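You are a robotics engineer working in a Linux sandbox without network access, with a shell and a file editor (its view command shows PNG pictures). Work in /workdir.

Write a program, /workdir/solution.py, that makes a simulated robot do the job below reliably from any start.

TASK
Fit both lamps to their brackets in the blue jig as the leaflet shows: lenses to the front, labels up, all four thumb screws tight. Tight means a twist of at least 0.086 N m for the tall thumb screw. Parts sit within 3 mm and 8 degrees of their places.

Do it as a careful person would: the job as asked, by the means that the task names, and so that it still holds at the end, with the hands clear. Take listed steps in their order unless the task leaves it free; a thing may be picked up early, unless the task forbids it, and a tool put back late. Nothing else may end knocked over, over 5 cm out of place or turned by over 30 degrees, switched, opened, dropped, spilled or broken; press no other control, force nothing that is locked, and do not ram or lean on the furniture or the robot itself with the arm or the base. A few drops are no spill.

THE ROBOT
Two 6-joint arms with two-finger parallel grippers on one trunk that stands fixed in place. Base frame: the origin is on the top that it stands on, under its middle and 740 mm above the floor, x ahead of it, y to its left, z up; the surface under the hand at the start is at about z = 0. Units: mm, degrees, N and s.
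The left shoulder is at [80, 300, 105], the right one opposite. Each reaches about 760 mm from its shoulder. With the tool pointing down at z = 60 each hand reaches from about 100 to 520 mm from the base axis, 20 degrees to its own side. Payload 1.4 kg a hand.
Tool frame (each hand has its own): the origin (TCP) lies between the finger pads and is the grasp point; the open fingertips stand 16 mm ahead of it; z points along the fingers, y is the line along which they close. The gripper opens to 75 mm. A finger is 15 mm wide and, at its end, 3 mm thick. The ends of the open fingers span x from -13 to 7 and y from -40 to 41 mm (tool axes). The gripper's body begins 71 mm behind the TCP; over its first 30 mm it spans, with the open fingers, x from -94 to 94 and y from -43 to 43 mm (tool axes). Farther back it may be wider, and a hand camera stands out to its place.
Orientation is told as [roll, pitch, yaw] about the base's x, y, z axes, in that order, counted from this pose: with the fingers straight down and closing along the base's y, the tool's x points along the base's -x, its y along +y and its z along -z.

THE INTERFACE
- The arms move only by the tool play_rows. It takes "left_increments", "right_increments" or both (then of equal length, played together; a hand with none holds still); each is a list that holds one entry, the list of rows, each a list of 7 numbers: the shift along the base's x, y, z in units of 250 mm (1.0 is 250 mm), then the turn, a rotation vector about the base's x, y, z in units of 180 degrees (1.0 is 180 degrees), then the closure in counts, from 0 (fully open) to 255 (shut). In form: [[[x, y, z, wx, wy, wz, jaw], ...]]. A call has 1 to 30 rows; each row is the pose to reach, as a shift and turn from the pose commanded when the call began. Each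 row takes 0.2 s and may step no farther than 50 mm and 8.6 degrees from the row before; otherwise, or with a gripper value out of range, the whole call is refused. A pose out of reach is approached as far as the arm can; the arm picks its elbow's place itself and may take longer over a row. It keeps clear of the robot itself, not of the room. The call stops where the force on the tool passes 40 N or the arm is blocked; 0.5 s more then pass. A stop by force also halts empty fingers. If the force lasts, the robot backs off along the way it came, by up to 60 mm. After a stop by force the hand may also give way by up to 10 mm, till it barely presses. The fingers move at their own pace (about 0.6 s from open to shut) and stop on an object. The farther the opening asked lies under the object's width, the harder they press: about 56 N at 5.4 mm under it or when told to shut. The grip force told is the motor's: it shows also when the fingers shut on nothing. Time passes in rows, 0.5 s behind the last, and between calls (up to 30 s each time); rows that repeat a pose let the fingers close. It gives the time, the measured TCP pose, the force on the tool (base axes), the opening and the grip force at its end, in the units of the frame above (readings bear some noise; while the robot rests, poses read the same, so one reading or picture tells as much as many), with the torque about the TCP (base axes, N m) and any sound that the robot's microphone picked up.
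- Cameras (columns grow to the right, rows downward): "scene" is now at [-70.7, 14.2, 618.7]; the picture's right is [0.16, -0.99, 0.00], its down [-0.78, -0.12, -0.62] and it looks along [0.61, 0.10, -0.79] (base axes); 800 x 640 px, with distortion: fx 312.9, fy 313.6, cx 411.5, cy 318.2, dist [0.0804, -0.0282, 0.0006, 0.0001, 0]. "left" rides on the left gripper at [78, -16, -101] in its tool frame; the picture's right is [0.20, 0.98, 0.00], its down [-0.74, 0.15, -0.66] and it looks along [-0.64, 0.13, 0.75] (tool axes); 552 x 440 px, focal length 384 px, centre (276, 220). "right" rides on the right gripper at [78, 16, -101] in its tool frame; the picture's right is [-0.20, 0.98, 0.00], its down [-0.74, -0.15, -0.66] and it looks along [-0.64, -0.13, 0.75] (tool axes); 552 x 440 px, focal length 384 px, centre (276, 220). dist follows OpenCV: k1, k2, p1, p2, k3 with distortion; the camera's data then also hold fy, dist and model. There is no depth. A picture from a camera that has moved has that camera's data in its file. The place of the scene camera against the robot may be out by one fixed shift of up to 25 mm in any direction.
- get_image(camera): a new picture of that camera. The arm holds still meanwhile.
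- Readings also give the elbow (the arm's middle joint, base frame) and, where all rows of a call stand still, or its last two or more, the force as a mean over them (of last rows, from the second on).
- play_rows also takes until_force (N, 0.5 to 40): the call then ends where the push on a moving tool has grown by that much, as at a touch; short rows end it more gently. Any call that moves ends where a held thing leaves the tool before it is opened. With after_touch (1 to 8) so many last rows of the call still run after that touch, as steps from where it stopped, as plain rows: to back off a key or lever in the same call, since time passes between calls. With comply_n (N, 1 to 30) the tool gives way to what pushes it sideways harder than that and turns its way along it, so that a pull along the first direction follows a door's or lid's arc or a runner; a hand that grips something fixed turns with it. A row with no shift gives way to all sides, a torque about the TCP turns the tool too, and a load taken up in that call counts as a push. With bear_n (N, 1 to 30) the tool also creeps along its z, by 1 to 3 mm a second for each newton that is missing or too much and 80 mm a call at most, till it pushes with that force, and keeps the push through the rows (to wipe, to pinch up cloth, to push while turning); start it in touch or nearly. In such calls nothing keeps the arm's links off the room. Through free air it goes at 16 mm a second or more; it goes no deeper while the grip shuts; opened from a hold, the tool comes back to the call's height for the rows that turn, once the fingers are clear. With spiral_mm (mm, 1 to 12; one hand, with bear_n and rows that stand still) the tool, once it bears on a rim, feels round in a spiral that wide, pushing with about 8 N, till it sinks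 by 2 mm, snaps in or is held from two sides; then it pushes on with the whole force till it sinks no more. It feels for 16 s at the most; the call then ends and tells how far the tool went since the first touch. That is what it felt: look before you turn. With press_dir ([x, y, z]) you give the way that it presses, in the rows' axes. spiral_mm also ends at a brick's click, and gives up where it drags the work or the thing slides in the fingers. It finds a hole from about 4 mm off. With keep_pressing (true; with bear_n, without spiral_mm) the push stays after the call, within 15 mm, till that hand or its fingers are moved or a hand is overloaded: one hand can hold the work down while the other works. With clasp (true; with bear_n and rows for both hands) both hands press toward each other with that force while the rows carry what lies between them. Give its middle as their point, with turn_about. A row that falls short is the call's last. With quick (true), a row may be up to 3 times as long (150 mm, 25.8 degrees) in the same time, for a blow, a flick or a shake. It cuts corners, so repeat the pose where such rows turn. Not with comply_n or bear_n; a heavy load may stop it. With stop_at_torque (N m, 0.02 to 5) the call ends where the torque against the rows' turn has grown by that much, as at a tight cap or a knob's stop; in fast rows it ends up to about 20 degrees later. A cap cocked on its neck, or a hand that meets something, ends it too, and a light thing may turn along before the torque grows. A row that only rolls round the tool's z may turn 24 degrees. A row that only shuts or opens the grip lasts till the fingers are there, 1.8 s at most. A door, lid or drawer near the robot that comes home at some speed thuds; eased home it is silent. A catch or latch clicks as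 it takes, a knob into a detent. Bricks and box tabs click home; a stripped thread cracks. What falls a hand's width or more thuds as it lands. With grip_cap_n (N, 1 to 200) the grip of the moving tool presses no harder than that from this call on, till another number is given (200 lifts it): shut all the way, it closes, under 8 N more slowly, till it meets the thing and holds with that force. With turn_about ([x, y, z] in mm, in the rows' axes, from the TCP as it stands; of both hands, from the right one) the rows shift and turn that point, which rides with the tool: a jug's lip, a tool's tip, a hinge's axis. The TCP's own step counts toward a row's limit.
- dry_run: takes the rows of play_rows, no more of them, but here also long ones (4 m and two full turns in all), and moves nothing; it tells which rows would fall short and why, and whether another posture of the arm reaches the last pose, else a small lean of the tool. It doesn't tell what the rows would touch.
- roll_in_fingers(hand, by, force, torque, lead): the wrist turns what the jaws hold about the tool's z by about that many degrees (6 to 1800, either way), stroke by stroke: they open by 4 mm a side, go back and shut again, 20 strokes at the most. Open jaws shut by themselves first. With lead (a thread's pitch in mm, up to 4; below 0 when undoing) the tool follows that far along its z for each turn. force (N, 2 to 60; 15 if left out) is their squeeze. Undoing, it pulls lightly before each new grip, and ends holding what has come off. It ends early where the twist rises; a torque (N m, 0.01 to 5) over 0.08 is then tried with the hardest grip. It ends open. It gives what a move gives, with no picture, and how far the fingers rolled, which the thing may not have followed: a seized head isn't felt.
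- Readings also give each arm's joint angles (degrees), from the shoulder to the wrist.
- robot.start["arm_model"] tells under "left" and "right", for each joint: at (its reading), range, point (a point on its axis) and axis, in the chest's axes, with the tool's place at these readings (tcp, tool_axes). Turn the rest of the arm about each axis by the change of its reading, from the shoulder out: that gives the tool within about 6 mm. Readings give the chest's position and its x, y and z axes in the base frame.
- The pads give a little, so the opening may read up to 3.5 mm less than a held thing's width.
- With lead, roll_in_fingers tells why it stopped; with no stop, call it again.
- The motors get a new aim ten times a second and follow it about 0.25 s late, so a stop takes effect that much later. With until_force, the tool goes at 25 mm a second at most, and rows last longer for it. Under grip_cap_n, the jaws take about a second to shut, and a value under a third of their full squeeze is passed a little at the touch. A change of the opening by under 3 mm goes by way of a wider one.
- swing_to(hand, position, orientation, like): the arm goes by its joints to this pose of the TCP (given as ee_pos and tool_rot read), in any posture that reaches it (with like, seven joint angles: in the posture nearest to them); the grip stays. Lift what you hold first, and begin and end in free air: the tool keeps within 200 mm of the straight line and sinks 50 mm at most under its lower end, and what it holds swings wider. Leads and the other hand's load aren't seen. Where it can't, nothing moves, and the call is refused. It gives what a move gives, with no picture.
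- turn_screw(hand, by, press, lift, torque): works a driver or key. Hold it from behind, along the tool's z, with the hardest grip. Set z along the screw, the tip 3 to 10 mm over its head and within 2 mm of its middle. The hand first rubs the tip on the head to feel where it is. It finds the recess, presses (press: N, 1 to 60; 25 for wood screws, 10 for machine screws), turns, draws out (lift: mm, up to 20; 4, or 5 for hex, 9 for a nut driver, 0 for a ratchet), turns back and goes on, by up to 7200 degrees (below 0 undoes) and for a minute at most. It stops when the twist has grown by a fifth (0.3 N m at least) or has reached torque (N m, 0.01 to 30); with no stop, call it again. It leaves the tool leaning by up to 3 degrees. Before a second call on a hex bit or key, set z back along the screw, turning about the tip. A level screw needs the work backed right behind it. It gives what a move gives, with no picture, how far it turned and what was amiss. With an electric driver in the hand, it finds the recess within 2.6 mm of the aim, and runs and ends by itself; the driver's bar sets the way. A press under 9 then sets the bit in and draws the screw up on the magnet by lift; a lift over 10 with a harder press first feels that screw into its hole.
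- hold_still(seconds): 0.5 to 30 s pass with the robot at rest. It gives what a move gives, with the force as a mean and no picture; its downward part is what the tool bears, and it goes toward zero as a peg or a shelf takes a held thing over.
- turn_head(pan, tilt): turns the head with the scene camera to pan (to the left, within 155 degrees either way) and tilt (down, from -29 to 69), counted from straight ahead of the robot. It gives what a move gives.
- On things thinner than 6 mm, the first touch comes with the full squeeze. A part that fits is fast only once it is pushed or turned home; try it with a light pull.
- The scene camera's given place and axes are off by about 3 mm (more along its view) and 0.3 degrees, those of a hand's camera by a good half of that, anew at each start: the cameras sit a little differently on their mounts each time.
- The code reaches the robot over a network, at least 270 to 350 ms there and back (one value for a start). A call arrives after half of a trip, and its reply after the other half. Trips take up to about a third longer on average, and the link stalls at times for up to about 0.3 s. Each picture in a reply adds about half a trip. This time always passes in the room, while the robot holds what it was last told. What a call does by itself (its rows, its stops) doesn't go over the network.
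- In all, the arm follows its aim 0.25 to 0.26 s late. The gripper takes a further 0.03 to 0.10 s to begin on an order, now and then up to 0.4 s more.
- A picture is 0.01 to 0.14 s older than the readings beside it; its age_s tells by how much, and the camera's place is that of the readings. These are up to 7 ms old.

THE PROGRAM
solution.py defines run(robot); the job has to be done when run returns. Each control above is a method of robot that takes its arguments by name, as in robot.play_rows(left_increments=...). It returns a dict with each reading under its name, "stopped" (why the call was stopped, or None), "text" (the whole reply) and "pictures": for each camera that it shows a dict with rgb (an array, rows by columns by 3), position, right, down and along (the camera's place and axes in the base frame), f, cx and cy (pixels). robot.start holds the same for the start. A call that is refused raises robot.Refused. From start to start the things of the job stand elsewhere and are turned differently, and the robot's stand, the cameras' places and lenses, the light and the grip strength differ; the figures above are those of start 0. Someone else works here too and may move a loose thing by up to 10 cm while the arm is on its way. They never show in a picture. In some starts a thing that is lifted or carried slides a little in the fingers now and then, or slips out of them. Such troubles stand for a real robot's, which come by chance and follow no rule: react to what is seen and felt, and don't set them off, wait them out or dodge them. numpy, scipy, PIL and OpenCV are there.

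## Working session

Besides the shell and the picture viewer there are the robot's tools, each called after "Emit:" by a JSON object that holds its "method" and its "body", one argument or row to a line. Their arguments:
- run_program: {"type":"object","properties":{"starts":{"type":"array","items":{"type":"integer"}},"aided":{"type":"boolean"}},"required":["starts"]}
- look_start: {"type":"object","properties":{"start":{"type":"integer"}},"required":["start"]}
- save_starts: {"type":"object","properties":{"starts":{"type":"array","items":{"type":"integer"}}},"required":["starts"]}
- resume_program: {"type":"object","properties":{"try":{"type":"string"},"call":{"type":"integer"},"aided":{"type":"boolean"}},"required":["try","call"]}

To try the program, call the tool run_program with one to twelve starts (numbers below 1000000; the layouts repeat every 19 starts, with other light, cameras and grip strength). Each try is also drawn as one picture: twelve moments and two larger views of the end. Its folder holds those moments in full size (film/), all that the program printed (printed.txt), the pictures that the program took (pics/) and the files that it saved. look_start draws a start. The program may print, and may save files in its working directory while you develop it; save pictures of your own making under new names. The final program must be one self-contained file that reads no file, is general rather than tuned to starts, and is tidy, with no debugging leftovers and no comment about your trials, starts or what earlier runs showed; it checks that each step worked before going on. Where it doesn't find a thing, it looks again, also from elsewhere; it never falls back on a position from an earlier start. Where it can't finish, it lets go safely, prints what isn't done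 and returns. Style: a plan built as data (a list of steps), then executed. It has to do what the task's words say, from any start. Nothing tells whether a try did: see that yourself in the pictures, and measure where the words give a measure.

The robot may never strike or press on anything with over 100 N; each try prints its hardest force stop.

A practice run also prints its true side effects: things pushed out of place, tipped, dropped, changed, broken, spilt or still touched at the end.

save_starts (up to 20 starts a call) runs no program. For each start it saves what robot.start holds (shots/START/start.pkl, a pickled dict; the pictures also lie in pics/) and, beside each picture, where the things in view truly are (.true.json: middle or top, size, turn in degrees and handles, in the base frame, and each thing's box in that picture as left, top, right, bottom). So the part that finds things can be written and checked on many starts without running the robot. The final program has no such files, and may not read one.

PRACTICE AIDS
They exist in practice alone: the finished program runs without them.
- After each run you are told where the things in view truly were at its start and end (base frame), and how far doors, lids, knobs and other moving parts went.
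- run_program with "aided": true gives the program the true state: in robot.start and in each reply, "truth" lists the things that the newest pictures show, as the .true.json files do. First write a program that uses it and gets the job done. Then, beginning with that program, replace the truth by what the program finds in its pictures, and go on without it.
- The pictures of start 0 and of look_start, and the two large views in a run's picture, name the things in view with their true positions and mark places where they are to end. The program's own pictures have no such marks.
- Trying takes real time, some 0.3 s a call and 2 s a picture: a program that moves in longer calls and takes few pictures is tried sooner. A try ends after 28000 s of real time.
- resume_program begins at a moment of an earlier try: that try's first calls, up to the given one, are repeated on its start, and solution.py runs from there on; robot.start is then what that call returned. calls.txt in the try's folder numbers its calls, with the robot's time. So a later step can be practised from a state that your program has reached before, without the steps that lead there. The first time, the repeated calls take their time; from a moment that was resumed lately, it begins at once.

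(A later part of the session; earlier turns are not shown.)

```bash
cd /workdir; awk '/===== 8/{f=1} f' runs/031_start38/log.txt | sed -n '28,62p' | cut -c1-230; echo; awk '/===== 7/{f=1} f' runs/031_start41/log.txt | grep -A48 "> press_lamp" | head -75 | cut -c1-230
```

```text
[450 1222s] HELD [-12.42  17.71  90.92] [0.1, 1.5, 9.3]
[451 1226s]     play r 14 at [427.89 -49.12 108.09] q-cmd [-0.07  0.47 -0.21  0.75  0.05 -0.3 ] open 19.4 56.0 F [1.6, -0.3, 0.3]
[452 1229s]     play r 9 at [428.21 -48.23 108.63] q-cmd [0.12 0.23 0.08 0.08 0.39 0.14] open 19.4 56.3 F [0.1, 0.2, -1.2]
[452 1229s]   settle right 2 calls [-0.5   0.22 -2.04 -0.39  0.09 -0.09] bias [-0.04 -0.27 -0.4   0.01 -0.17  0.29]
[453 1229s]   sight NEST share 0.73 n 100 at [428.09  22.98  59.85] moved [-0.53  0.03 -1.9   0.99  0.04  0.18]
[454 1234s]     play r 10 at [428.56 -45.48 107.2 ] q-cmd [-0.04  0.34 -0.44  0.71  0.13 -0.14] open 19.4 56.5 F [1.2, -0.4, -0.6]
[454 1234s]   settle right 1 calls [ 0.15 -0.22 -0.39 -0.26  0.14  0.04] bias [-0.04 -0.34 -0.26 -0.22 -0.23  0.38]
[456 1242s]     play r 19 at [427.42 -34.82 107.94] q-cmd [-0.21 -0.29 -0.02  1.    0.34 -0.43] open 19.4 55.4 F [-0.3, -0.7, -0.2]
[456 1242s]   ease right [-0.87 -3.06  0.12 -0.53  0.16 -0.2 ] 
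[457 1246s]     play r 11 at [428.16 -34.41 106.92] q-cmd [-0.15  0.14 -0.33  1.36  0.45 -0.32] open 19.4 55.6 F [1.7, -0.3, 1.2]
[457 1246s]   ease right [-1.63 -2.66 -0.67 -0.72  0.68 -0.07] 
[458 1251s]     play r 11 at [429.33 -38.95 106.44] q-cmd [ 0.83 -0.06  0.3  -1.49 -0.02  0.38] open 19.4 55.9 F [-3.8, 4.1, -3.0]
[458 1251s]   ease right [-0.58  6.48 -0.91  0.31 -0.85  0.66] 
[459 1254s]     play r 7 at [428.35 -35.99 107.26] q-cmd [-0.06  0.25 -0.51  1.34  0.25 -0.5 ] open 19.4 55.9 F [-0.9, -0.9, -1.2]
[459 1254s]   ease right [-1.45 -1.55 -0.29 -0.46  0.51  0.13] 
[460 1254s] THREAD True (0, 0) [-0.35  1.52  2.75] [('bracket', [435, 20, 90], 90.0, 0), ('lamp', [441, 19, 108], -89.0, 90), ('screw', [436, -22, 108], 1.0, 90), ('screw', [435, 59, 108], 1.0, 90)]
[461 1259s]     play r 12 at [432.89 -42.35 102.53] q-cmd [-0.44  1.06 -0.78  0.63  1.41  0.87] open 0.0 37.9 F [4.3, 1.5, -1.6]
[461 1259s] STROKE None 0 out 3.3 [-3.8  -6.14  9.31] spin 45 twist -0.113 0.0 helper [-12.83  18.14  91.04] 
[461 1259s] PRINT Could not fit and tighten the rear lamp's right screw: the fingers lost the screw's head.
[462 1262s]     play l 9 at [415.63  53.98 167.81] q-cmd [-0.26  0.63 -1.91  2.05 -0.57  0.32] open 0.0 41.2 F [0.9, 0.3, -0.1]
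[462 1262s]   ease left [-0.5   0.67  4.69 -0.19  1.15  0.25] 
[463 1264s]     play l 3 at [414.21  79.68 193.62] q-cmd [ 0.06 -0.1  -0.7   1.24  0.74  0.94] open 0.0 40.5 F [-4.4, -0.6, -3.3]
[464 1265s]     play l 1 at [413.17  80.29 193.48] q-cmd [ 0.01  0.02 -0.89  1.86  0.65  0.52] open 75.0 0.0 F [-4.4, -0.8, -2.7]
[465 1268s]     play r 11 at [426.69 -55.05 109.28] q-cmd [ 0.18 -0.06 -0.11 -0.14  0.45  0.4 ] open 0.0 37.7 F [-0.1, 0.4, 0.0]
[465 1268s]   ease right [ 0.69  0.59  1.23  0.1  -0.03 -0.36] 
[466 1270s]     play r 3 at [415.95 -81.16 124.7 ] q-cmd [ 0.24  0.7  -1.17 -0.99  0.94  0.76] open 0.0 38.1 F [3.5, 2.1, -0.2]
[467 1271s]     play r 1 at [414.29 -81.49 122.65] q-cmd [ 0.21  0.66 -1.03 -0.51  0.76  0.59] open 75.0 0.0 F [2.6, 2.2, -0.8]
[467 1271s] > survey
[468 1277s]     play l 24 at [249.34 580.74 190.59] q-cmd [-1.09 -1.24  0.63 -0.49 -1.99  0.01] open 75.0 0.1 F [1.5, 0.5, 0.1]
[470 1284s]     play r 27 at [ 260.57 -577.02  187.77] q-cmd [ 0.31 -0.81  0.66 -0.55 -0.81 -0.44] open 75.0 0.2 F [-0.9, 0.9, -2.9]
[472 1286s]     BRACKET [429.61  23.75  61.34] head 0 lean 0 True 0
[472 1286s]     BRACKET [292.38  21.    62.1 ] head 0 lean 0 True 0
[472 1286s]     LAMP [429.46  22.39 108.68] head 0 lean 0 True 0
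[472 1286s]     LAMP [293.09  20.89 108.1 ] head 0 lean 0 True 0
[472 1286s]     SCREW [427.7   66.04 106.82] head 72 lean 91 True 0

[345 843s] > press_lamp
[346 845s]     play r 1 at [ 289.59 -589.58  201.9 ] q-cmd [ 0.05 -0.21 -0.5   1.12 -0.21  0.4 ] open 0.0 43.5 F [-0.7, 0.2, -1.0]
[347 850s]     play r 24 at [298.93  17.18 191.54] q-cmd [ 0.21 -0.09 -0.65  1.21  0.92  0.43] open 0.0 43.5 F [1.3, 0.7, 0.6]
[348 855s]     play r 13 at [299.13  17.71 165.57] q-cmd [ 0.14 -0.38 -0.49  0.89  0.61  0.04] open 0.0 43.8 F [-0.9, -0.2, 0.3]
[349 858s]     play r 9 at [299.29  18.49 164.68] q-cmd [ 0.03 -0.1  -0.52  0.78  0.11 -0.14] open 0.0 43.6 F [-0.6, -0.9, -0.7]
[349 858s]   settle right 2 calls [-0.64 -0.69  2.56 -0.14 -0.23  0.09] bias [-0.14 -0.29 -0.15 -0.13 -0.62 -0.02]
[350 865s]     play r 17 at [303.47  21.01 152.37] q-cmd [-0.07 -2.79 -3.64 -8.62 -4.05 -0.11] open 0.0 43.5 F [1.0, 0.5, 11.4]
[350 865s]   ease right [ 3.54  1.82  0.26  0.14 -0.46 -0.12] [ -0.  -0. -12.]
[350 865s] HELD [ -2.03 -13.62  90.67] [1.0, 0.5, 11.4]
[351 869s]     play l 14 at [300.23 105.9  110.78] q-cmd [-0.26  0.51 -0.19  1.01 -0.62 -0.7 ] open 19.6 60.0 F [-2.3, -0.2, -1.0]
[352 872s]     play l 9 at [299.85 105.68 110.81] q-cmd [-0.23  0.55 -0.22  1.05 -0.67 -0.43] open 19.6 59.8 F [0.0, 0.0, -0.6]
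[352 872s]   settle left 2 calls [-2.23  0.28 -1.13 -0.19  0.86 -0.38] bias [ 0.39 -1.05  0.65 -0.83  0.73 -0.29]
[353 872s]   sight NEST share 0.84 n 115 at [303.53  33.62  61.61] moved [-1.97 -1.01 -0.09 -0.52  0.08 -0.32]
[354 877s]     play l 10 at [298.7  101.84 110.1 ] q-cmd [-0.33  0.73 -0.68  1.52 -0.74 -0.44] open 19.6 59.9 F [0.5, -0.7, 0.1]
[355 880s]     play l 9 at [297.41 101.41 108.65] q-cmd [-0.11  0.53 -0.2   0.99 -0.52  0.06] open 19.6 60.4 F [-0.3, 0.2, -0.3]
[356 884s]     play l 9 at [297.61 100.54 110.05] q-cmd [ 0.    0.6  -0.54  1.24 -0.63 -0.02] open 19.6 59.9 F [0.1, 0.8, -0.1]
[356 884s]   settle left 3 calls [-2.51 -0.84  0.05 -0.17  1.14 -0.4 ] bias [ 0.5  -1.05  0.65 -0.83  0.73 -0.05]
[358 893s]     play l 21 at [297.35  95.13 103.21] q-cmd [-0.78  0.53 -0.08  2.62  0.73  0.2 ] open 19.6 59.8 F [1.2, 4.7, -0.1]
[358 893s]   ease left [-3.63  7.22 -6.92  1.62  2.85  1.26] 
[359 897s]     play l 13 at [297.98  95.15 102.12] q-cmd [-0.96  0.29 -0.14  2.42  0.37  0.59] open 19.6 60.2 F [0.8, 2.6, -1.1]
[359 897s]   ease left [-1.39  7.34 -8.01  1.2   2.69  1.53] 
[360 903s]     play l 13 at [295.67 106.59 109.36] q-cmd [-0.2   0.08 -0.36  1.13 -0.61  0.63] open 19.2 60.0 F [-0.7, -0.5, -0.4]
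[360 903s]   ease left [-2.51  0.23 -0.61 -0.19  1.46 -0.01] 
[361 903s] THREAD False (0, 0) [-0.61 -2.56 17.48] [('bracket', [299, 20, 90], -90.0, 0), ('lamp', [305, 20, 108], -90.0, 90), ('screw', [296, 76, 107], -179.0, 92)]
[363 911s]     play l 27 at [297.3  104.73 107.16] q-cmd [-0.06  1.22 -0.51  1.26 -0.68  0.07] open 19.2 60.3 F [1.8, 0.1, -0.4]
[364 914s]     play l 9 at [296.82 105.06 109.06] q-cmd [-0.15  0.64 -0.3   1.17 -0.8  -0.  ] open 19.2 59.9 F [-1.7, 0.2, -1.4]
[364 914s]   settle left 3 calls [-3.04 -0.31 -0.9  -0.29  1.38 -0.3 ] bias [ 0.54 -1.05  0.65 -0.83  0.73 -0.02]
[365 914s]   sight NEST share 0.82 n 117 at [303.57  33.44  61.72] moved [-1.93 -1.19  0.02 -0.4  -0.1   0.04]
[366 919s]     play l 11 at [296.05 100.78 107.37] q-cmd [-0.02  0.43 -0.01  0.88 -0.59  0.06] open 19.2 60.5 F [0.4, 0.4, -0.2]
[367 922s]     play l 9 at [296.53 100.9  106.96] q-cmd [-0.14  0.76 -0.2   1.05 -0.76 -0.06] open 19.2 59.9 F [-1.2, 0.1, -1.1]
[368 926s]     play l 9 at [296.68 100.52 107.82] q-cmd [-0.05  0.69 -0.34  1.13 -0.69 -0.01] open 19.2 60.1 F [0.4, 0.0, 0.0]
[368 926s]   settle left 3 calls [-2.92 -0.55 -1.23 -0.16  1.32 -0.37] bias [ 0.56 -1.05  0.65 -0.83  0.73  0.07]
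[370 935s]     play l 21 at [297.15  95.05 102.02] q-cmd [-0.86  0.51  0.    2.49  0.69  0.24] open 19.2 59.5 F [0.2, 4.0, 0.1]
[370 935s]   ease left [-3.39  7.45 -7.12  1.57  2.83  1.34] 
[371 940s]     play l 13 at [297.77  94.9  102.15] q-cmd [-0.85  0.15 -0.33  2.68  0.66  0.78] open 19.2 60.0 F [1.5, 2.1, -0.3]
[371 940s]   ease left [-1.16  7.4  -7.    1.27  2.69  1.74] 
[372 945s]     play l 13 at [294.77 105.98 109.15] q-cmd [-0.2   0.07 -0.56  1.42 -0.8   0.54] open 19.2 60.3 F [0.5, 0.0, -0.1]
[372 945s]   ease left [-2.86 -0.09  0.12 -0.23  1.51 -0.19] 
[373 945s] THREAD False (-1.2, 0) [-1.06 -2.98 17.22] [('bracket', [299, 20, 90], -90.0, 0), ('lamp', [305, 20, 108], -90.0, 90), ('screw', [295, 75, 106], -180.0, 92)]
[375 953s]     play l 27 at [296.6  104.53 106.75] q-cmd [-0.08  1.46 -0.64  1.53 -0.7  -0.05] open 19.2 60.3 F [2.0, -0.5, -0.7]
[376 957s]     play l 9 at [295.77 104.65 110.69] q-cmd [-0.03  0.28 -0.35  1.32 -0.62  0.11] open 19.2 60.0 F [0.2, 0.1, -0.7]
[376 957s]   settle left 3 calls [-3.54 -0.42  0.47 -0.2   1.18 -0.3 ] bias [ 0.56 -1.05  0.65 -0.83  0.73  0.09]
[377 957s]   sight NEST share 0.84 n 118 at [303.62  33.45  61.49] moved [-1.88 -1.18 -0.21 -0.59 -0.02  0.09]
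[378 961s]     play l 10 at [296.31 100.86 110.95] q-cmd [-0.01  0.3  -0.26  1.11 -0.56  0.21] open 19.2 60.3 F [-0.2, -0.7, -0.2]
[379 964s]     play l 9 at [296.36 100.37 110.99] q-cmd [ 0.01  0.47 -0.36  1.15 -0.74  0.08] open 19.2 60.3 F [-1.0, 1.1, -0.9]
[380 968s]     play l 9 at [296.44 101.44 109.51] q-cmd [-0.17  0.46 -0.07  0.97 -0.67  0.06] open 19.2 59.9 F [-0.1, -0.5, -0.8]
[380 968s]   settle left 3 calls [-3.2   0.19 -1.49 -0.18  1.27 -0.21] bias [ 0.57 -1.05  0.64 -0.83  0.73  0.04]
[382 977s]     play l 21 at [297.89  95.07 103.78] q-cmd [-0.83  0.54  0.05  2.23  0.78  0.21] open 19.2 59.8 F [0.2, 3.7, -0.7]
[382 977s]   ease left [-2.71  7.28 -7.36  1.58  2.62  1.36] 
--
[420 1107s] > press_lamp
[421 1108s]     play r 1 at [ 292.26 -592.71  199.11] q-cmd [-0.01 -0.04  0.16 -0.31 -0.61 -0.47] open 0.0 41.0 F [-1.8, 2.5, -2.4]
[422 1114s]     play r 24 at [301.05  17.8  190.75] q-cmd [-0.12  0.38 -0.88  1.06  0.43  0.4 ] open 0.0 40.9 F [2.0, 1.5, 2.0]
[423 1118s]     play r 13 at [299.38  18.48 163.51] q-cmd [ 0.03 -0.16 -0.15  0.32  0.22  0.29] open 0.0 41.2 F [-1.7, 0.3, -0.6]
[423 1118s]   settle right 1 calls [-0.55 -0.7   1.4  -0.1  -0.07 -0.25] bias [-0.17 -0.17 -0.13 -0.21 -0.74 -0.11]
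[424 1124s]     play r 15 at [302.82  22.19 152.26] q-cmd [ 0.09 -2.84 -3.42 -9.08 -4.07  0.14] open 0.0 40.8 F [1.2, 0.8, 10.9]
[424 1124s]   ease right [ 2.89  3.    0.14  0.35 -0.47 -0.11] [ -0.  -0. -12.]
[424 1124s] HELD [ -2.67 -12.44  90.56] [1.2, 0.8, 10.9]
[425 1129s]     play l 14 at [295.76 104.47 108.93] q-cmd [-0.05  0.5  -0.17  1.03 -0.62  0.08] open 19.2 59.9 F [-0.3, 0.7, -0.2]
[426 1132s]     play l 9 at [295.72 104.77 108.22] q-cmd [-0.06  0.46 -0.01  0.83 -0.47  0.39] open 19.2 60.4 F [-1.4, -1.0, -1.2]
[426 1132s]   settle left 2 calls [-3.36 -0.05 -1.93 -0.07  1.43 -0.06] bias [ 0.59 -1.05  0.62 -0.83  0.73 -0.13]
[427 1132s]   sight NEST share 0.90 n 123 at [304.57  34.09  62.1 ] moved [-0.92 -0.54  0.4  -0.56 -0.29  0.47]
[428 1136s]     play l 11 at [297.06 101.39 110.22] q-cmd [-0.07  0.42 -0.31  1.08 -0.65  0.05] open 19.2 60.3 F [1.2, 0.0, 0.2]
[429 1140s]     play l 9 at [296.63 100.87 111.25] q-cmd [-0.    0.41 -0.49  1.33 -0.81 -0.02] open 19.2 59.8 F [-1.1, 0.0, -0.2]
[430 1143s]     play l 9 at [296.82 100.71 110.22] q-cmd [ 0.07  0.49 -0.36  1.04 -0.65  0.18] open 19.2 60.2 F [0.2, 0.5, 0.6]
[430 1143s]   settle left 3 calls [-3.09 -1.12 -0.19 -0.22  1.18 -0.4 ] bias [ 0.52 -1.05  0.65 -0.83  0.73 -0.13]
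[432 1152s]     play l 21 at [297.2   95.83 102.18] q-cmd [-0.77  0.51  0.22  2.31  0.84  0.23] open 19.2 59.6 F [-0.8, 1.1, -1.1]
[432 1152s]   ease left [-3.76  7.46 -8.37  1.68  2.81  1.34] 
[433 1157s]     play l 13 at [297.36  95.62 102.4 ] q-cmd [-0.93  0.18 -0.1   2.52  0.34  0.73] open 19.2 59.7 F [1.1, 3.4, 0.5]
[433 1157s]   ease left [-2.    7.37 -8.16  1.16  2.84  1.54] 
[434 1162s]     play l 13 at [294.27 106.43 108.66] q-cmd [-0.12  0.18 -0.23  1.05 -0.87  0.69] open 19.2 60.5 F [1.3, -0.2, -1.3]
[434 1162s]   ease left [-3.63 -0.45 -1.7  -0.28  1.71 -0.27] 
[435 1162s] THREAD False (0, 0) [-1.68 -3.81 17.03] [('bracket', [299, 20, 90], -90.0, 0), ('lamp', [305, 20, 108], -90.0, 90), ('screw', [295, 76, 106], -179.0, 94)]
[437 1170s]     play l 27 at [296.79 104.93 106.62] q-cmd [ 0.02  1.23 -0.3   0.91 -0.59  0.42] open 19.2 60.5 F [2.2, -0.3, -0.6]
[438 1174s]     play l 9 at [296.35 105.05 110.1 ] q-cmd [-0.04  0.51 -0.33  1.18 -0.79 -0.11] open 19.2 60.2 F [1.1, -0.2, 0.2]
```

```bash
cd /workdir; for s in 38 40 41 42 43 44 45 46 48; do echo "== $s"; grep -h -E "STROKE|=====" runs/031_start$s/log.txt | sed -n '7,200p' | awk '/=====/{printf "\n step %s: ",$4; next} {for(i=1;i<=NF;i++) if($i=="twist") t=$(i+1); if($4=="False") printf "%.2f ",t; else printf "[%s] ",$5} END{print ""}' | cut -c1-420; done
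```

```text
== 38

 step 6: 0.26 0.19 0.21 [264] 0.18 [358] [437] [451] [527] [545] 0.19 [639] [660] [688] [697] [728] [742] [764] [777] [796] [813] [832] [844] [870] [883] [908] 
 step 7: 0.14 0.11 0.14 0.09 0.11 0.16 0.12 0.10 0.19 0.09 0.13 0.16 0.12 0.13 0.16 0.16 0.20 0.13 0.15 0.14 0.15 0.29 [1812] [1817] [1829] 
 step 8: [0] [0] 0.04 [82] 
== 40

 step 6: 0.12 0.25 0.44 0.15 [350] [368] [448] [471] [501] [536] [569] [600] [612] [648] [678] [693] [726] [740] [771] [786] [818] [838] [868] [890] [919] 
 step 7: 0.15 0.12 0.16 0.11 0.15 0.13 0.17 0.16 0.14 0.10 0.14 0.16 0.18 0.11 0.17 0.16 0.16 0.16 0.13 0.20 [1659] [1668] [1675] 
 step 8: [0] [0] 
== 41

 step 6: 0.17 0.23 0.24 0.23 [352] [364] [376] [417] [445] [457] 0.26 [557] [569] [577] [646] [661] [688] [695] [733] [741] [756] [785] [798] [809] [819] [833] [848] [868] [875] [913] 
 step 7: 
== 42

 step 6: 0.29 0.23 0.25 [270] [283] 0.16 [418] [439] [448] [465] [506] [524] 0.29 0.22 [697] [730] [756] [765] [785] 0.16 0.22 [970] 0.26 [1063] [1078] [1088] 
 step 7: 
== 43

 step 6: 0.44 0.24 0.25 [265] 0.19 [361] [408] [425] 0.16 [524] [577] [591] [627] [636] [665] [695] [704] [731] [768] [780] [816] [831] [850] [869] 0.18 [964] [980] [993] 
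 step 7: 
== 44

 step 6: 0.15 0.22 0.17 0.15 [346] 0.22 [446] 0.14 0.15 0.26 0.25 0.20 0.23 0.18 0.20 0.12 0.18 0.17 0.13 [1411] [1435] [1441] 
 step 7: 
== 45

 step 6: 0.24 0.20 0.16 [284] [293] [307] [320] [337] 0.16 [477] [489] [517] 0.15 [618] [624] [638] [659] [706] [727] [806] [834] [840] [869] 0.28 [968] [974] [977] 
 step 7: 0.14 0.14 0.17 0.12 0.22 [410] 0.15 0.20 0.25 0.21 0.25 0.19 0.19 0.22 0.14 0.18 0.16 0.18 0.13 0.14 0.18 0.15 0.19 [1851] [1877] [1889] 
 step 8: [0] 0.06 [82] [82] 
== 46

 step 6: 0.18 0.43 0.42 [256] [294] [310] [323] 0.23 [416] [442] 0.17 [540] [547] [583] [597] [613] 0.16 0.23 [789] [816] [829] [857] [873] [911] 
 step 7: 
== 48

 step 6: 0.15 0.28 0.19 [256] 0.21 0.20 0.19 0.23 [584] [591] 0.16 [686] 0.27 [778] [786] [793] 0.19 [881] [895] [908] 
 step 7: 
```

```bash
cd /workdir; awk '/===== 7/{f=1} f' runs/031_start42/log.txt | grep -v "^.*   \(BRACKET\|SCREW\|LAMP\)" | head -42 | cut -c1-250; grep -E "LOWERED|sight LAMP" runs/031_start42/log.txt | tail -6 | cut -c1-250; echo; awk '/===== 4/{f=1} f' runs/031_start51/log.txt | head -32 | cut -c1-220
```

```text
[328 849s] ===== 7 fit and tighten the front lamp's left screw
[329 856s]     play l 24 at [255.33 578.24 191.24] q-cmd [-1.38 -0.79  0.53  0.24 -2.52  0.39] open 74.6 0.1 F [1.7, 1.7, 1.3]
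[329 856s] > pick_screw
[330 862s]     play r 23 at [ 388.41 -161.5    86.71] q-cmd [ 0.07  0.07  0.01  0.11 -0.6   0.62] open 75.0 0.0 F [0.7, -0.1, 1.0]
[331 862s]   sight SCREW share 1.00 n 34 at [ 387.78 -162.46   20.96] moved [-0.3  -0.2   0.46  0.01  0.    0.  ]
[332 864s]     play r 1 at [ 388.52 -161.31   86.71] q-cmd [ 0.13  0.08  0.05 -0.01 -0.5   0.71] open 38.0 0.1 F [1.3, 1.2, 0.2]
[333 868s]     play r 14 at [ 385.63 -161.     47.46] q-cmd [ 0.2   0.09  0.69 -1.03  0.28  0.06] open 38.0 0.1 F [0.7, 1.1, -1.1]
[334 871s]     play r 9 at [ 386.17 -160.8    49.35] q-cmd [ 0.25  0.08  0.32 -0.58  0.51  0.12] open 38.0 0.1 F [-0.8, 0.1, -1.3]
[334 871s]   settle right 2 calls [ 0.11  0.67 -0.51 -0.31 -0.49  0.03] bias [-0.23 -0.33 -0.73  0.66 -0.52 -0.24]
[335 871s]   sight SCREW share 0.98 n 59 at [ 387.59 -163.51   20.69] moved [-0.19 -1.05 -0.27  0.03  0.02  0.  ]
[336 875s]     play r 13 at [ 386.08 -162.4    34.02] q-cmd [ 0.08 -0.09  0.28 -0.46  0.27  0.03] open 38.0 0.0 F [0.4, 0.9, -1.3]
[336 875s]   settle right 1 calls [ 0.21  0.12  0.02 -0.12 -0.37 -0.02] bias [-0.28 -0.35 -0.8   0.77 -0.66 -0.28]
[337 876s]     play r 1 at [ 386.08 -162.29   33.91] q-cmd [ 0.02 -0.13  0.28 -0.44  0.1  -0.12] open 19.2 56.4 F [-1.2, -0.4, 0.0]
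[338 879s]     play r 11 at [ 386.29 -162.2    44.44] q-cmd [ 0.01  0.12  0.37 -0.66 -0.03  0.05] open 19.2 55.9 F [-1.0, -1.1, -1.0]
[338 879s]   ease right [ 0.21  0.1  -1.47  0.16 -0.22 -0.04] 
[339 880s]     play r 3 at [ 387.83 -161.01   73.22] q-cmd [-0.02  0.66  1.04 -1.47 -0.04 -0.07] open 19.2 56.2 F [-0.2, 0.7, -1.7]
[340 880s]   sight SCREW share 0.97 n 28 at [ 388.95 -161.72   59.2 ] moved [-0.91  0.11 -1.15  0.   -0.   -0.  ]
[341 880s] PICKED [-5.48  0.38 11.74] 19.2 56.2 [ 387.85 -161.93   60.03] [('screw', [395, -161, 56], -78.0, 1)]
[341 880s] > stand_screw
[342 888s]     play r 21 at [168.76  40.31  85.07] q-cmd [ 0.11 -0.32 -0.29  0.82  0.32 -0.71] open 19.2 56.1 F [-0.2, -3.4, -0.7]
[343 892s]     play r 16 at [168.06  40.38  32.79] q-cmd [ 0.01  0.58 -0.53  0.75 -0.06  0.01] open 19.2 55.8 F [-0.5, 0.9, -1.3]
[343 892s]   settle right 1 calls [-0.22 -0.61 -0.62 -0.9  -0.1   0.02] bias [-0.3  -0.62 -0.54  0.41 -0.7  -0.31]
[344 895s]     play r 11 at [168.18  41.06  31.41] q-cmd [ 0.11 -0.78 -1.15  2.04  0.19  0.12] open 19.2 56.0 F [-0.5, 3.0, 4.6]
[344 895s]   ease right [-0.1   0.07 11.   -0.08 -0.27  0.07] 
[344 895s]   FELT 6.0
[345 898s]     play r 7 at [168.38  41.46  31.91] q-cmd [ 0.07  0.27 -0.24  0.13  0.17  0.18] open 19.2 56.7 F [-0.9, 1.5, -0.5]
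[345 898s]   ease right [ 0.1   0.47 -0.   -0.09 -0.28 -0.03] 
[346 899s]     play r 1 at [168.28  41.46  31.91] q-cmd [ 0.08  0.27 -0.25  0.13  0.17  0.19] open 38.2 0.1 F [-1.2, 2.2, -1.5]
[347 902s]     play r 10 at [168.38  41.74  86.32] q-cmd [ 0.02  1.48  0.78 -0.8   0.06 -0.13] open 38.2 0.0 F [-0.2, -0.1, -2.3]
[348 902s] STOOD [169.22  40.55  12.5 ] [('screw', [174, 39, 9], -78.0, 0)]
[350 915s]     play r 29 at [ 253.67 -581.99  188.12] q-cmd [-0.29  0.38 -1.    1.12 -0.41 -1.35] open 38.2 0.1 F [0.4, -1.6, 0.5]
[350 915s] > pick_screw
[351 921s]     play l 26 at [169.23  42.27  82.02] q-cmd [ 0.93 -1.98  0.88 -0.53  1.3   3.45] open 74.6 0.1 F [2.1, -1.7, 1.6]
[352 921s]   sight SCREW share 0.99 n 34 at [168.89  37.92  15.06] moved [-0.63 -0.52  2.56  0.01  0.   -0.  ]
[353 923s]     play l 1 at [169.73  42.17  82.11] q-cmd [ 0.88 -1.98  0.86 -0.59  1.32  3.45] open 37.6 0.0 F [3.3, -2.0, 2.1]
[354 927s]     play l 15 at [167.55  39.08  43.56] q-cmd [ 1.03 -2.04  1.83 -1.66  0.85  4.32] open 37.6 0.0 F [0.0, -0.6, -0.6]
[355 930s]     play l 9 at [168.53  39.83  43.14] q-cmd [ 0.52 -1.45  1.5  -1.29  0.45  3.41] open 37.6 0.0 F [0.9, -1.0, -1.6]
[355 930s]   settle left 2 calls [-1.36  0.2  -0.83  0.32  0.16  2.51] bias [-0.69  0.55 -0.95  0.77 -0.74 -0.8 ]
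[356 930s]   sight SCREW share 0.97 n 58 at [168.65  38.58  13.96] moved [-0.24  0.67 -1.1   0.05  0.   -0.01]
[357 934s]     play l 15 at [168.76  40.37  27.26] q-cmd [ 0.37 -1.38  1.39 -1.17  0.22  3.5 ] open 37.6 0.0 F [0.3, 0.5, -0.7]
[357 934s]   settle left 1 calls [-0.88  0.07 -0.    0.24  0.41  2.72] bias [-0.8   0.55 -0.95  0.77 -0.86 -0.8 ]
[358 936s]     play l 1 at [168.76  40.07  27.36] q-cmd [ 0.27 -1.37  1.42 -1.3   0.02  3.47] open 19.3 56.0 F [0.6, 0.3, -0.6]
[152 357s]   sight LAMP share 0.75 n 239 at [294.37  19.95 162.55] moved [-2.47  0.19  8.36 -0.    0.59 -0.03]
[152 357s]   sight LAMP share 0.75 n 239 at [294.36  19.94 162.56] moved [ 2.35  0.02  2.02 -0.15 -8.39  0.11]
[152 357s]   sight LAMP share 0.75 n 239 at [294.37  19.96 162.57] moved [-3.49  0.09  0.78  0.12  9.56 -0.15]
[154 362s]   sight LAMP share 0.84 n 226 at [294.67  20.32 148.11] moved [-0.18 -0.12  0.23 -0.18 -0.11 -0.28]
[160 385s] LOWERED True 0 [-0.77 -1.82  2.61 -0.3  -0.19 -0.25] [('bracket', [299, 20, 90], -90.0, 0), ('lamp', [306, 19, 108], -90.0, 91)]
[166 396s]   sight LAMP share 0.79 n 152 at [294.51  18.   109.96] moved [-1.51 -1.    1.78  0.07 -1.7   0.56]

[95 217s] ===== 4 put a lamp into the rear bracket
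[96 222s]     play l 16 at [394.33 279.36 105.56] q-cmd [-0.08  1.19 -0.29  0.18  0.38  0.5 ] open 74.9 0.0 F [3.4, -1.0, 0.3]
[97 222s]   sight LAMP share 0.92 n 291 at [427.16 304.43  38.31] moved [-2.44 -2.29  5.01  0.62 -1.03  4.94]
[98 224s]     play l 4 at [410.66 296.79  99.08] q-cmd [ 0.27 -0.62  0.68  0.21 -0.18 -0.62] open 74.9 0.0 F [-4.4, 0.1, -1.0]
[99 228s]     play l 10 at [415.28 298.36  97.71] q-cmd [-0.   -0.17  0.43 -0.55 -0.02  0.11] open 74.9 0.0 F [0.8, -0.4, -0.8]
[99 228s]   settle left 1 calls [ 0.44 -0.13 -1.12  0.06 -0.18  0.01] bias [ 0.06 -0.22 -0.19  0.08  0.1   0.02]
[100 228s]   sight LAMP share 0.89 n 318 at [427.08 304.21  38.03] moved [-0.09 -0.22 -0.28  0.04 -0.18 -0.25]
[100 228s] > take
[101 232s]     play l 10 at [414.71 298.43  93.  ] q-cmd [ 0.05 -0.23  0.16  0.18 -0.06  0.16] open 74.9 0.1 F [-1.2, -0.6, -1.1]
[102 235s]     play l 9 at [417.65 299.09  95.05] q-cmd [-0.05 -0.21 -0.27 -0.05 -0.03  0.08] open 74.9 0.1 F [-0.6, -0.3, 0.1]
[102 235s]   settle left 2 calls [ 1.58  0.08  2.3   0.05 -0.41  0.02] bias [ 0.01 -0.14 -0.05 -0.05  0.06 -0.02]
[103 241s]     play l 13 at [421.19 301.37  62.94] q-cmd [ 0.19  0.29  0.48 -0.27  0.17  0.04] open 74.9 0.1 F [1.0, -0.1, -0.5]
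[103 241s]   ease left [-1.51 -0.75 -3.86  0.15  0.5  -0.11] 
[104 246s]     play l 13 at [413.82 298.43  95.64] q-cmd [ 0.05  0.24  0.32 -0.2   0.11 -0.13] open 74.9 0.0 F [-1.9, 0.0, -2.0]
[104 246s]   ease left [-0.72  0.14 -2.86  0.14  0.38 -0.14] 
[105 246s]   sight LAMP share 0.90 n 319 at [426.97 304.64  37.84] moved [-0.1   0.43 -0.19 -0.01 -0.    0.47]
[106 250s]     play l 10 at [416.52 299.82  92.95] q-cmd [-0.07 -0.19  0.12 -0.23  0.04  0.1 ] open 74.9 0.0 F [0.5, 0.1, -0.2]
[106 250s]   settle left 1 calls [ 0.52  0.46  0.39  0.12 -0.18  0.08] bias [ 0.02 -0.12 -0.06 -0.    0.01 -0.04]
[107 255s]     play l 13 at [420.16 302.25  62.27] q-cmd [ 0.07  0.35  0.49 -0.08  0.01 -0.21] open 74.9 0.1 F [-0.1, 0.3, -1.1]
[107 255s]   ease left [-2.45 -0.27 -4.34  0.06  0.78 -0.27] 
[108 260s]     play l 13 at [413.24 298.12  94.83] q-cmd [ 0.1   0.29  0.39 -0.15  0.02 -0.04] open 74.9 0.0 F [-1.1, -0.2, -0.6]
[108 260s]   ease left [-1.24 -0.52 -3.49  0.04  0.54 -0.14] 
[109 260s]   sight LAMP share 0.90 n 318 at [427.01 304.91  37.96] moved [ 0.04  0.27  0.12 -0.   -0.03  0.05]
[110 265s]     play l 10 at [415.39 299.68  91.32] q-cmd [-0.05 -0.2   0.52 -0.4  -0.07  0.01] open 74.9 0.2 F [-0.4, 0.1, -0.2]
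[111 268s]     play l 9 at [416.54 299.48  94.36] q-cmd [-0.12 -0.2  -0.17  0.09 -0.27  0.1 ] open 74.9 0.1 F [0.3, -0.1, 0.4]
[111 268s]   settle left 2 calls [ 0.52 -0.14  1.68 -0.18 -0.16  0.05] bias [ 0.04 -0.06 -0.11  0.04  0.07 -0.02]
[112 273s]     play l 13 at [422.18 302.62  63.5 ] q-cmd [ 0.1   0.6  -0.08  0.1   0.14 -0.07] open 74.9 0.0 F [-0.3, -0.2, -0.4]
[112 273s]   ease left [-0.45 -0.17 -3.23  0.15  0.63 -0.13] 
[113 278s]     play l 13 at [412.61 298.77  94.23] q-cmd [ 0.08  0.23  0.62 -0.24  0.13 -0.01] open 74.9 0.1 F [-0.7, 0.2, -2.3]
[113 278s]   ease left [-1.87 -0.12 -4.2   0.13  0.6  -0.06] 
[114 278s]   sight LAMP share 0.90 n 321 at [426.95 305.8   37.77] moved [-0.06  0.89 -0.19  0.02  0.05  0.15]
[114 278s] PRINT Could not put a lamp into the rear bracket: the fingers do not get around the part.
```

```bash
cd /workdir; grep -B12 "PRINT.*held thing" runs/031_start48/log.txt | cut -c1-210; echo; grep -B14 "PRINT.*held thing" runs/031_start40/log.txt | cut -c1-210; echo; awk '/===== 4/{f=1} f' runs/031_start39/log.txt | grep -v "^.*   \(BRACKET\|SCREW\)" | head -36 | cut -c1-230; grep -B12 -m1 PRINT runs/031_start44/log.txt | cut -c1-200
```

```text
[312 830s]     play l 14 at [195.12  -6.85  43.42] q-cmd [-0.09  1.41 -2.05  1.65 -1.17  1.9 ] open 37.7 0.1 F [0.2, 1.1, -0.6]
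[313 833s]     play l 9 at [196.1   -5.34  42.99] q-cmd [-0.19  0.82 -1.06  0.91 -1.03  1.15] open 37.7 0.1 F [-0.9, 0.1, -1.1]
[313 833s]   settle left 2 calls [-1.83 -0.1  -2.04  0.19  0.66  1.42] bias [ 0.06 -1.05  0.65 -0.83  0.67 -0.8 ]
[314 833s]   sight SCREW share 0.96 n 58 at [199.13  -5.28  17.03] moved [-0.52 -1.03  0.91 -0.05 -0.01  0.  ]
[315 837s]     play l 13 at [196.31  -7.55  30.38] q-cmd [-0.1   0.44 -0.95  0.62 -0.54  1.21] open 37.7 0.0 F [-0.5, 0.4, 0.0]
[316 840s]     play l 9 at [197.11  -7.94  30.53] q-cmd [-0.17  0.44 -0.96  0.48 -0.38  1.19] open 37.7 0.1 F [-0.7, -1.0, -0.7]
[317 842s]     play l 9 at [196.9   -7.53  30.58] q-cmd [-0.13  0.48 -0.97  0.61 -0.34  1.3 ] open 37.7 0.0 F [-0.7, 1.6, -0.1]
[317 842s]   settle left 3 calls [-0.51 -1.26  0.25 -0.37 -0.08  1.33] bias [ 0.15 -1.05  0.65 -0.83  0.73 -0.8 ]
[318 843s]     play l 1 at [196.69  -7.73  30.59] q-cmd [-0.05  0.47 -0.96  0.59 -0.33  1.25] open 19.4 58.2 F [0.0, 0.3, 1.3]
[319 847s] STOPPED play_rows: stopped in row 11 (left hand): the held thing left the tool; the commanded pose is now the measured one
[319 847s]   NOTE play_rows {'stopped in row 11 (left hand)': 'the held thing left the tool; the commanded pose is now the measured one'}
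[319 847s]     play l 11 at [196.21 -10.04  42.75] q-cmd [-0.05  0.71 -1.2   0.57 -0.29  1.2 ] open 0.0 44.7 F [0.3, -0.7, 0.0]
[319 847s] PRINT Could not fit and tighten the front lamp's left screw: the left hand was stopped in row 11 (left hand): the held thing left the tool; the commanded pose is now the measured one.

[532 1537s]     play r 21 at [ 428.75 -133.83  109.57] q-cmd [-0.27  0.08 -0.39  1.02  0.03 -0.09] open 19.2 50.4 F [-1.2, -2.7, 1.5]
[532 1537s]   ease right [-0.27 -2.01 -0.23 -0.15  0.62 -0.25] 
[533 1542s]     play r 11 at [ 429.63 -134.14  109.57] q-cmd [-0.27  0.33 -0.48  1.19  0.15 -0.39] open 19.2 49.8 F [0.3, -2.0, 0.8]
[533 1542s]   ease right [-0.81 -2.29 -0.63 -0.27  0.67 -0.1 ] 
[534 1546s]     play r 9 at [ 430.59 -137.54  108.97] q-cmd [ 0.85  0.45  0.11 -1.11 -0.88  0.23] open 19.2 50.3 F [-0.9, 3.3, -1.6]
[534 1546s]   ease right [ 0.36  7.62 -1.2   0.91 -0.27  0.85] 
[535 1549s]     play r 7 at [ 429.61 -134.84  109.62] q-cmd [-0.17  0.7  -0.81  1.51 -0.3  -0.67] open 19.2 50.3 F [1.2, -1.2, -0.3]
[535 1549s]   ease right [-0.79 -0.68 -0.57  0.15  0.84  0.21] 
[536 1549s] THREAD True (1.2, 0) [0.67 0.87 1.5 ] [('bracket', [435, -80, 90], -90.0, 0), ('lamp', [441, -79, 108], -90.0, 90), ('screw', [435, -121, 108], 177.0, 90), ('screw', [435, -39, 108], -1.0, 90)]
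[537 1554s]     play r 12 at [ 431.52 -140.72  106.68] q-cmd [-0.7  -0.57 -0.87 -0.36 -0.39  0.55] open 17.9 50.2 F [0.9, -2.0, 3.1]
[538 1555s] STOPPED play_rows: stopped in row 6 (right hand): the held thing left the tool; the commanded pose is now the measured one
[538 1555s]   NOTE play_rows {'stopped in row 6 (right hand)': 'the held thing left the tool; the commanded pose is now the measured one'}
[538 1555s]     play r 11 at [ 436.5  -143.13  106.9 ] q-cmd [  2.66 -34.13  60.07 -87.23  11.49  -2.73] open 0.0 35.2 F [1.6, -0.3, 1.7]
[538 1555s] STROKE None 0 out 3.3 [-0.89 -8.15  9.78] spin 48 twist -0.136 0.0 helper [-11.81  14.1   93.34] 
[538 1555s] PRINT Could not fit and tighten the rear lamp's right screw: the right hand was stopped in row 6 (right hand): the held thing left the tool; the commanded pose is now the measured one.

[97 234s] ===== 4 put a lamp into the rear bracket
[98 238s]     play l 12 at [266.96 123.   120.03] q-cmd [ 0.7  -0.35 -0.21  0.87 -0.18  1.03] open 74.9 0.0 F [0.2, -1.3, 0.2]
[99 238s]   sight LAMP share 0.94 n 238 at [352.72 134.41  35.12] moved [ 2.07 -1.73  1.82  0.39 -1.11 -4.72]
[100 241s]     play l 6 at [326.46 140.2   89.13] q-cmd [-0.06 -0.15  0.89  0.58  0.32  0.46] open 74.9 0.0 F [-2.0, 0.3, -1.4]
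[101 244s]     play l 11 at [330.07 135.5   94.15] q-cmd [ 0.03 -0.51  0.37 -0.15 -0.24  0.04] open 74.9 0.1 F [-0.5, 0.4, -0.2]
[101 244s]   settle left 1 calls [-1.28 -0.23  0.6  -0.2  -0.07 -0.18] bias [-0.03 -0.19 -0.18 -0.03  0.1  -0.03]
[102 244s]   sight LAMP share 0.18 n 59 at [359.71 127.92  38.75] moved [ 6.99 -6.48  3.63 -0.06  0.15  4.93]
[103 247s]     play l 5 at [298.05 129.5  104.41] q-cmd [-0.17 -0.14 -0.36 -0.65 -0.55 -0.59] open 74.9 0.0 F [0.8, 0.6, -0.2]
[104 247s]   sight LAMP share 0.14 n 39 at [358.87 142.86  35.  ] moved [-7.17  2.98  1.7   0.08 -0.99  1.42]
[104 247s]   sight LAMP share 0.58 n 90 at [451.01 145.98  34.2 ] moved [ 8.38 -0.61  0.9   0.03 -0.06  1.84]
[104 247s] PRINT Could not put a lamp into the rear bracket: the part is not where it was seen.
[105 252s]     play l 11 at [289.98 129.49 118.66] q-cmd [ 0.11 -0.14  0.16 -0.09 -0.04  0.  ] open 74.9 0.1 F [0.3, 0.1, 0.4]
[105 252s]   ease left [-0.66 -0.31 -0.11 -0.08 -0.03 -0.12] 
[106 254s]     play l 4 at [275.98 131.12 147.91] q-cmd [-0.29  0.81  0.86 -0.79 -0.67 -0.53] open 74.9 0.0 F [1.4, 1.6, -2.6]
[107 255s]     play l 1 at [275.69 131.32 148.01] q-cmd [-0.28  0.74  0.89 -0.75 -0.66 -0.52] open 74.9 0.1 F [0.3, 1.8, -3.4]
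[108 256s]     play r 1 at [ 242.24 -572.15  187.3 ] q-cmd [-0.46  0.09 -0.58  0.2   0.05  0.12] open 74.9 0.1 F [-0.7, -0.9, -0.2]
[108 256s] > survey
[109 260s]     play l 18 at [248.51 572.35 180.85] q-cmd [-0.23 -0.87  1.76 -1.18  0.63  0.69] open 74.9 0.1 F [-0.9, -0.8, 0.1]
[111 262s]     LAMP [364.17 248.09  33.3 ] head -20 lean 0 False 0
[111 262s] TRUTH [('bracket', [435, 20, 90], 90.0, 0), ('lamp', [474, 150, 27], -86.0, 163), ('bracket', [299, 20, 90], -90.0, 0), ('lamp', [386, 246, 33], -120.0, 90), ('screw', [183, -221, 17], -127.0, 0), ('screw', [214, -181, 
[112 267s]     play l 14 at [309.34 261.28 102.95] q-cmd [ 0.16  0.2  -0.73  0.76  0.47  0.94] open 74.9 0.0 F [1.4, 0.7, 1.2]
[113 267s]   sight LAMP share 0.84 n 228 at [363.3  246.97  33.68] moved [-0.08 -4.09  0.38 -0.03 -0.93 -9.7 ]
[114 270s]     play l 5 at [342.1  258.54  90.92] q-cmd [ 0.2   0.22 -0.13  0.77  0.87  0.59] open 74.9 0.2 F [-0.6, -1.4, -2.3]
[115 273s]     play l 10 at [346.   256.86  92.78] q-cmd [ 0.07  0.32 -0.4   0.1   0.1   0.18] open 74.9 0.0 F [2.0, -0.1, 0.5]
[115 273s]   settle left 1 calls [ 1.27 -0.28  0.59  0.12 -0.08  0.06] bias [-0.07 -0.27 -0.06 -0.03  0.03 -0.08]
[116 273s]   sight LAMP share 0.88 n 292 at [363.14 247.71  34.22] moved [-0.16  0.74  0.54 -0.11 -0.08 -0.46]
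[116 273s] > take
[117 277s]     play l 10 at [347.21 256.53  87.8 ] q-cmd [ 0.09  0.24 -0.34  0.26  0.1   0.22] open 74.9 0.1 F [1.8, -0.2, 0.7]
[117 277s]   settle left 1 calls [ 0.35 -0.31  0.51  0.12  0.06  0.07] bias [-0.13 -0.31  0.03 -0.09 -0.05 -0.14]
[118 282s]     play l 13 at [356.23 252.15  61.63] q-cmd [-0.19  0.06  0.22 -0.11 -0.08 -0.19] open 74.9 0.0 F [1.1, -0.3, -1.2]
[118 282s]   ease left [-0.54  0.93 -1.29  0.01  0.13 -0.02] 
[119 284s]     play l 1 at [356.34 252.07  61.63] q-cmd [-0.13  0.06  0.22 -0.15 -0.01 -0.22] open 71.3 51.5 F [-0.4, 0.1, -0.1]
[120 286s]     play l 6 at [355.12 252.03 106.94] q-cmd [ 0.06  0.66  1.81 -0.8   0.15  0.04] open 71.3 51.0 F [0.8, 0.0, -3.2]
[121 286s]   sight LAMP share 0.84 n 298 at [361.   247.69  78.81] moved [-0.21 -0.22 -0.37 -0.37 -0.31  0.06]
[121 286s] TAKEN [-1.68 -0.3  -1.34  0.12 -0.45 -0.13] 71.3
[121 286s] > lower_into
[141 365s]     play l 13 at [429.97 304.75  68.04] q-cmd [-0.12 -0.6  -0.35 -0.12  0.49 -0.12] open 75.0 0.1 F [0.7, -0.3, 1.9]
[141 365s]   ease left [ 2.69  2.28  5.37  0.51 -1.06  0.14] 
[142 370s]     play l 11 at [419.22 304.7   94.98] q-cmd [-0.11 -0.03 -0.07 -0.07  0.07 -0.07] open 75.0 0.0 F [1.2, 0.8, 0.4]
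[142 370s]   ease left [ 0.62  0.97  0.53  0.08 -0.17  0.07] 
[143 370s]   sight LAMP share 0.87 n 311 at [431.52 301.71  34.2 ] moved [-0.33 -0.15  0.33  0.05 -0.05 -1.5 ]
[144 374s]     play l 11 at [420.31 304.28  89.06] q-cmd [-0.13  0.23 -0.26  0.16 -0.    0.14] open 75.0 0.2 F [0.3, 0.1, -1.0]
[144 374s]   settle left 1 calls [0.42 0.68 0.06 0.07 0.02 0.16] bias [-0.07 -0.17 -0.23 -0.15 -0.05 -0.11]
[145 380s]     play l 13 at [430.85 304.63  68.46] q-cmd [-0.05 -0.38 -0.65 -0.08  0.6  -0.13] open 75.0 0.0 F [0.9, 0.6, 0.9]
[145 380s]   ease left [ 3.91  2.22  5.46  0.62 -1.11  0.09] 
[146 384s]     play l 11 at [419.39 303.7   96.08] q-cmd [-0.02 -0.09 -0.15 -0.1  -0.12 -0.05] open 75.0 0.0 F [-0.6, -0.8, -0.1]
[146 384s]   ease left [ 1.12 -0.18  1.31 -0.1  -0.35 -0.07] 
[147 384s]   sight LAMP share 0.86 n 298 at [430.36 302.36  33.86] moved [-1.16  0.65 -0.34 -0.01  0.07 -1.76]
[147 384s] PRINT Could not put a lamp into the front bracket: the fingers do not get around the part.
```

```bash
cd /workdir; awk '/===== 5/{f=1} f' runs/031_start44/log.txt | sed -n '1,16p;28,60p' | grep -v "^.*   \(BRACKET\|SCREW\)" | cut -c1-200; cd dev; python dv.py 031_start44 | tr ',' '\n' | awk '$1>128 && $1<165' | tr '\n' ' '
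```

```text
[129 326s] ===== 5 put a lamp into the front bracket
[130 332s]     play l 18 at [379.99 297.63 110.29] q-cmd [0.01 0.36 0.07 0.44 0.65 0.58] open 75.0 0.1 F [2.9, 0.5, 0.7]
[131 332s]   sight LAMP share 0.91 n 267 at [432.4  301.4   33.95] moved [-0.57 -0.8   0.65  0.34 -0.93 -7.15]
[132 334s]     play l 5 at [414.75 302.75  93.18] q-cmd [ 0.12 -0.36  0.71  0.23  0.53  0.89] open 75.0 0.1 F [-1.8, 0.3, -0.6]
[133 338s]     play l 10 at [418.63 302.58  93.77] q-cmd [-0.08  0.21 -0.06  0.15 -0.16  0.06] open 75.0 0.0 F [0.6, -0.1, -0.1]
[133 338s]   settle left 1 calls [-0.44 -0.07 -0.76 -0.07  0.18 -0.01] bias [-0.05 -0.24 -0.13 -0.1   0.09 -0.04]
[134 338s]   sight LAMP share 0.86 n 309 at [432.36 302.33  33.99] moved [-0.05  0.93  0.04 -0.09 -0.08 -0.63]
[134 338s] > take
[135 342s]     play l 10 at [419.74 304.48  88.47] q-cmd [-0.13  0.11 -0.04  0.22  0.02  0.01] open 75.0 0.0 F [0.7, 0.4, 0.5]
[136 346s]     play l 9 at [419.93 303.06  88.87] q-cmd [ 0.04  0.05 -0.04  0.18 -0.03  0.28] open 75.0 0.0 F [1.6, 0.5, -0.2]
[136 346s]   settle left 2 calls [-0.66 -0.57  0.09  0.    0.08  0.12] bias [-0.06 -0.2  -0.19 -0.19  0.02 -0.1 ]
[137 351s]     play l 13 at [431.77 304.81  68.25] q-cmd [-0.12 -0.32 -0.73 -0.02  0.32 -0.34] open 75.0 0.0 F [0.5, -0.3, 2.2]
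[137 351s]   ease left [ 4.06  2.01  5.46  0.41 -1.08 -0.11] 
[138 356s]     play l 11 at [420.12 303.97  96.72] q-cmd [-0.01 -0.17 -0.24 -0.    0.03  0.03] open 75.0 0.1 F [-0.6, 0.1, -0.5]
[138 356s]   ease left [ 1.17  0.14  2.17  0.03 -0.42  0.05] 
[139 356s]   sight LAMP share 0.86 n 295 at [431.85 301.86  33.86] moved [-0.51 -0.47 -0.12 -0.09  0.11 -1.25]
[146 384s]     play l 11 at [419.39 303.7   96.08] q-cmd [-0.02 -0.09 -0.15 -0.1  -0.12 -0.05] open 75.0 0.0 F [-0.6, -0.8, -0.1]
[146 384s]   ease left [ 1.12 -0.18  1.31 -0.1  -0.35 -0.07] 
[147 384s]   sight LAMP share 0.86 n 298 at [430.36 302.36  33.86] moved [-1.16  0.65 -0.34 -0.01  0.07 -1.76]
[147 384s] PRINT Could not put a lamp into the front bracket: the fingers do not get around the part.
[148 388s]     play l 9 at [415.17 304.49 112.75] q-cmd [ 0.02 -0.08 -0.14 -0.04  0.09 -0.11] open 75.0 0.1 F [-0.7, 0.3, -0.3]
[148 388s]   ease left [ 0.79  0.24  1.17  0.12 -0.27 -0.1 ] 
[149 390s]     play l 4 at [406.42 305.6  143.08] q-cmd [ 0.16  1.1   0.8  -0.78  0.15  0.47] open 75.0 0.0 F [0.6, -0.6, -2.3]
[150 391s]     play l 1 at [406.02 305.61 143.17] q-cmd [ 0.17  1.11  0.76 -0.65  0.17  0.47] open 75.0 0.0 F [0.2, -0.5, -3.3]
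[151 392s]     play r 1 at [ 253.83 -586.47  189.71] q-cmd [ 0.16 -0.38 -0.15  0.12  0.16  0.14] open 75.0 0.0 F [-0.5, 0.7, 0.7]
[151 392s] > survey
[152 396s]     play l 14 at [264.2  588.22 189.74] q-cmd [-0.07  0.52 -0.07  0.54 -0.15 -0.8 ] open 75.0 0.0 F [-0.9, 0.2, -1.9]
[154 397s]     LAMP [438.77  16.18 107.86] head -1 lean 0 True 0
[154 397s]     LAMP [427.61 300.39  33.3 ] head -20 lean 0 False 0
[154 397s] TRUTH [('bracket', [435, 20, 90], 90.0, 0), ('lamp', [441, 21, 108], -90.0, 90), ('bracket', [299, 20, 90], -90.0, 0), ('lamp', [431, 304, 33], -101.0, 90), ('screw', [204, -250, 17], -74.0
[155 403s]     play l 14 at [379.81 313.25 115.11] q-cmd [-0.07 -0.19 -0.31  0.08 -0.02  0.44] open 75.0 0.2 F [-0.5, -0.3, -0.3]
[156 403s]   sight LAMP share 0.94 n 273 at [430.22 302.65  34.11] moved [ -0.67   1.02   0.81   0.22  -0.89 -12.27]
[157 405s]     play l 5 at [415.08 305.43  94.53] q-cmd [-0.15 -0.25  0.32  0.16 -0.39 -0.66] open 75.0 0.0 F [-0.1, 0.3, -0.1]
[158 409s]     play l 10 at [416.99 304.97  93.47] q-cmd [-0.    0.13  0.16 -0.17 -0.03  0.1 ] open 75.0 0.1 F [-1.7, 0.5, -2.0]
[158 409s]   settle left 1 calls [-0.13 -0.19 -1.24  0.04  0.01 -0.01] bias [-0.09 -0.18 -0.34 -0.04 -0.07 -0.12]
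[159 409s]   sight LAMP share 0.88 n 316 at [430.55 302.38  34.16] moved [ 0.33 -0.27  0.04 -0.05 -0.04 -0.02]
[159 409s] > take
[160 413s]     play l 10 at [419.49 304.21  88.76] q-cmd [-0.01  0.12 -0.04 -0.08 -0.16  0.02] open 75.0 0.1 F [2.1, -0.3, -0.4]
[160 413s]   settle left 1 calls [ 0.47 -0.4  -0.21 -0.05 -0.12 -0.11] bias [-0.11 -0.18 -0.36  0.03 -0.04 -0.1 ]
[161 418s]     play l 13 at [427.42 303.62  64.43] q-cmd [-0.04  0.1  -0.46  0.21  0.   -0.13] open 75.0 0.1 F [-0.3, 0.1, -0.1]
[161 418s]   ease left [ 1.41  0.41  1.46  0.04 -0.15 -0.08] 
[162 420s]     play l 1 at [427.42 303.42  64.52] q-cmd [-0.07  0.03 -0.38  0.12 -0.1  -0.05] open 71.2 52.1 F [2.8, -0.1, 1.0]
[163 423s]     play l 6 at [427.25 304.23 107.  ] q-cmd [-0.1   1.37  1.06 -0.54  0.04 -0.04] open 71.2 51.6 F [0.6, -0.9, -4.1]
 129  131  134  139  143  147  154  156  159  164 
```

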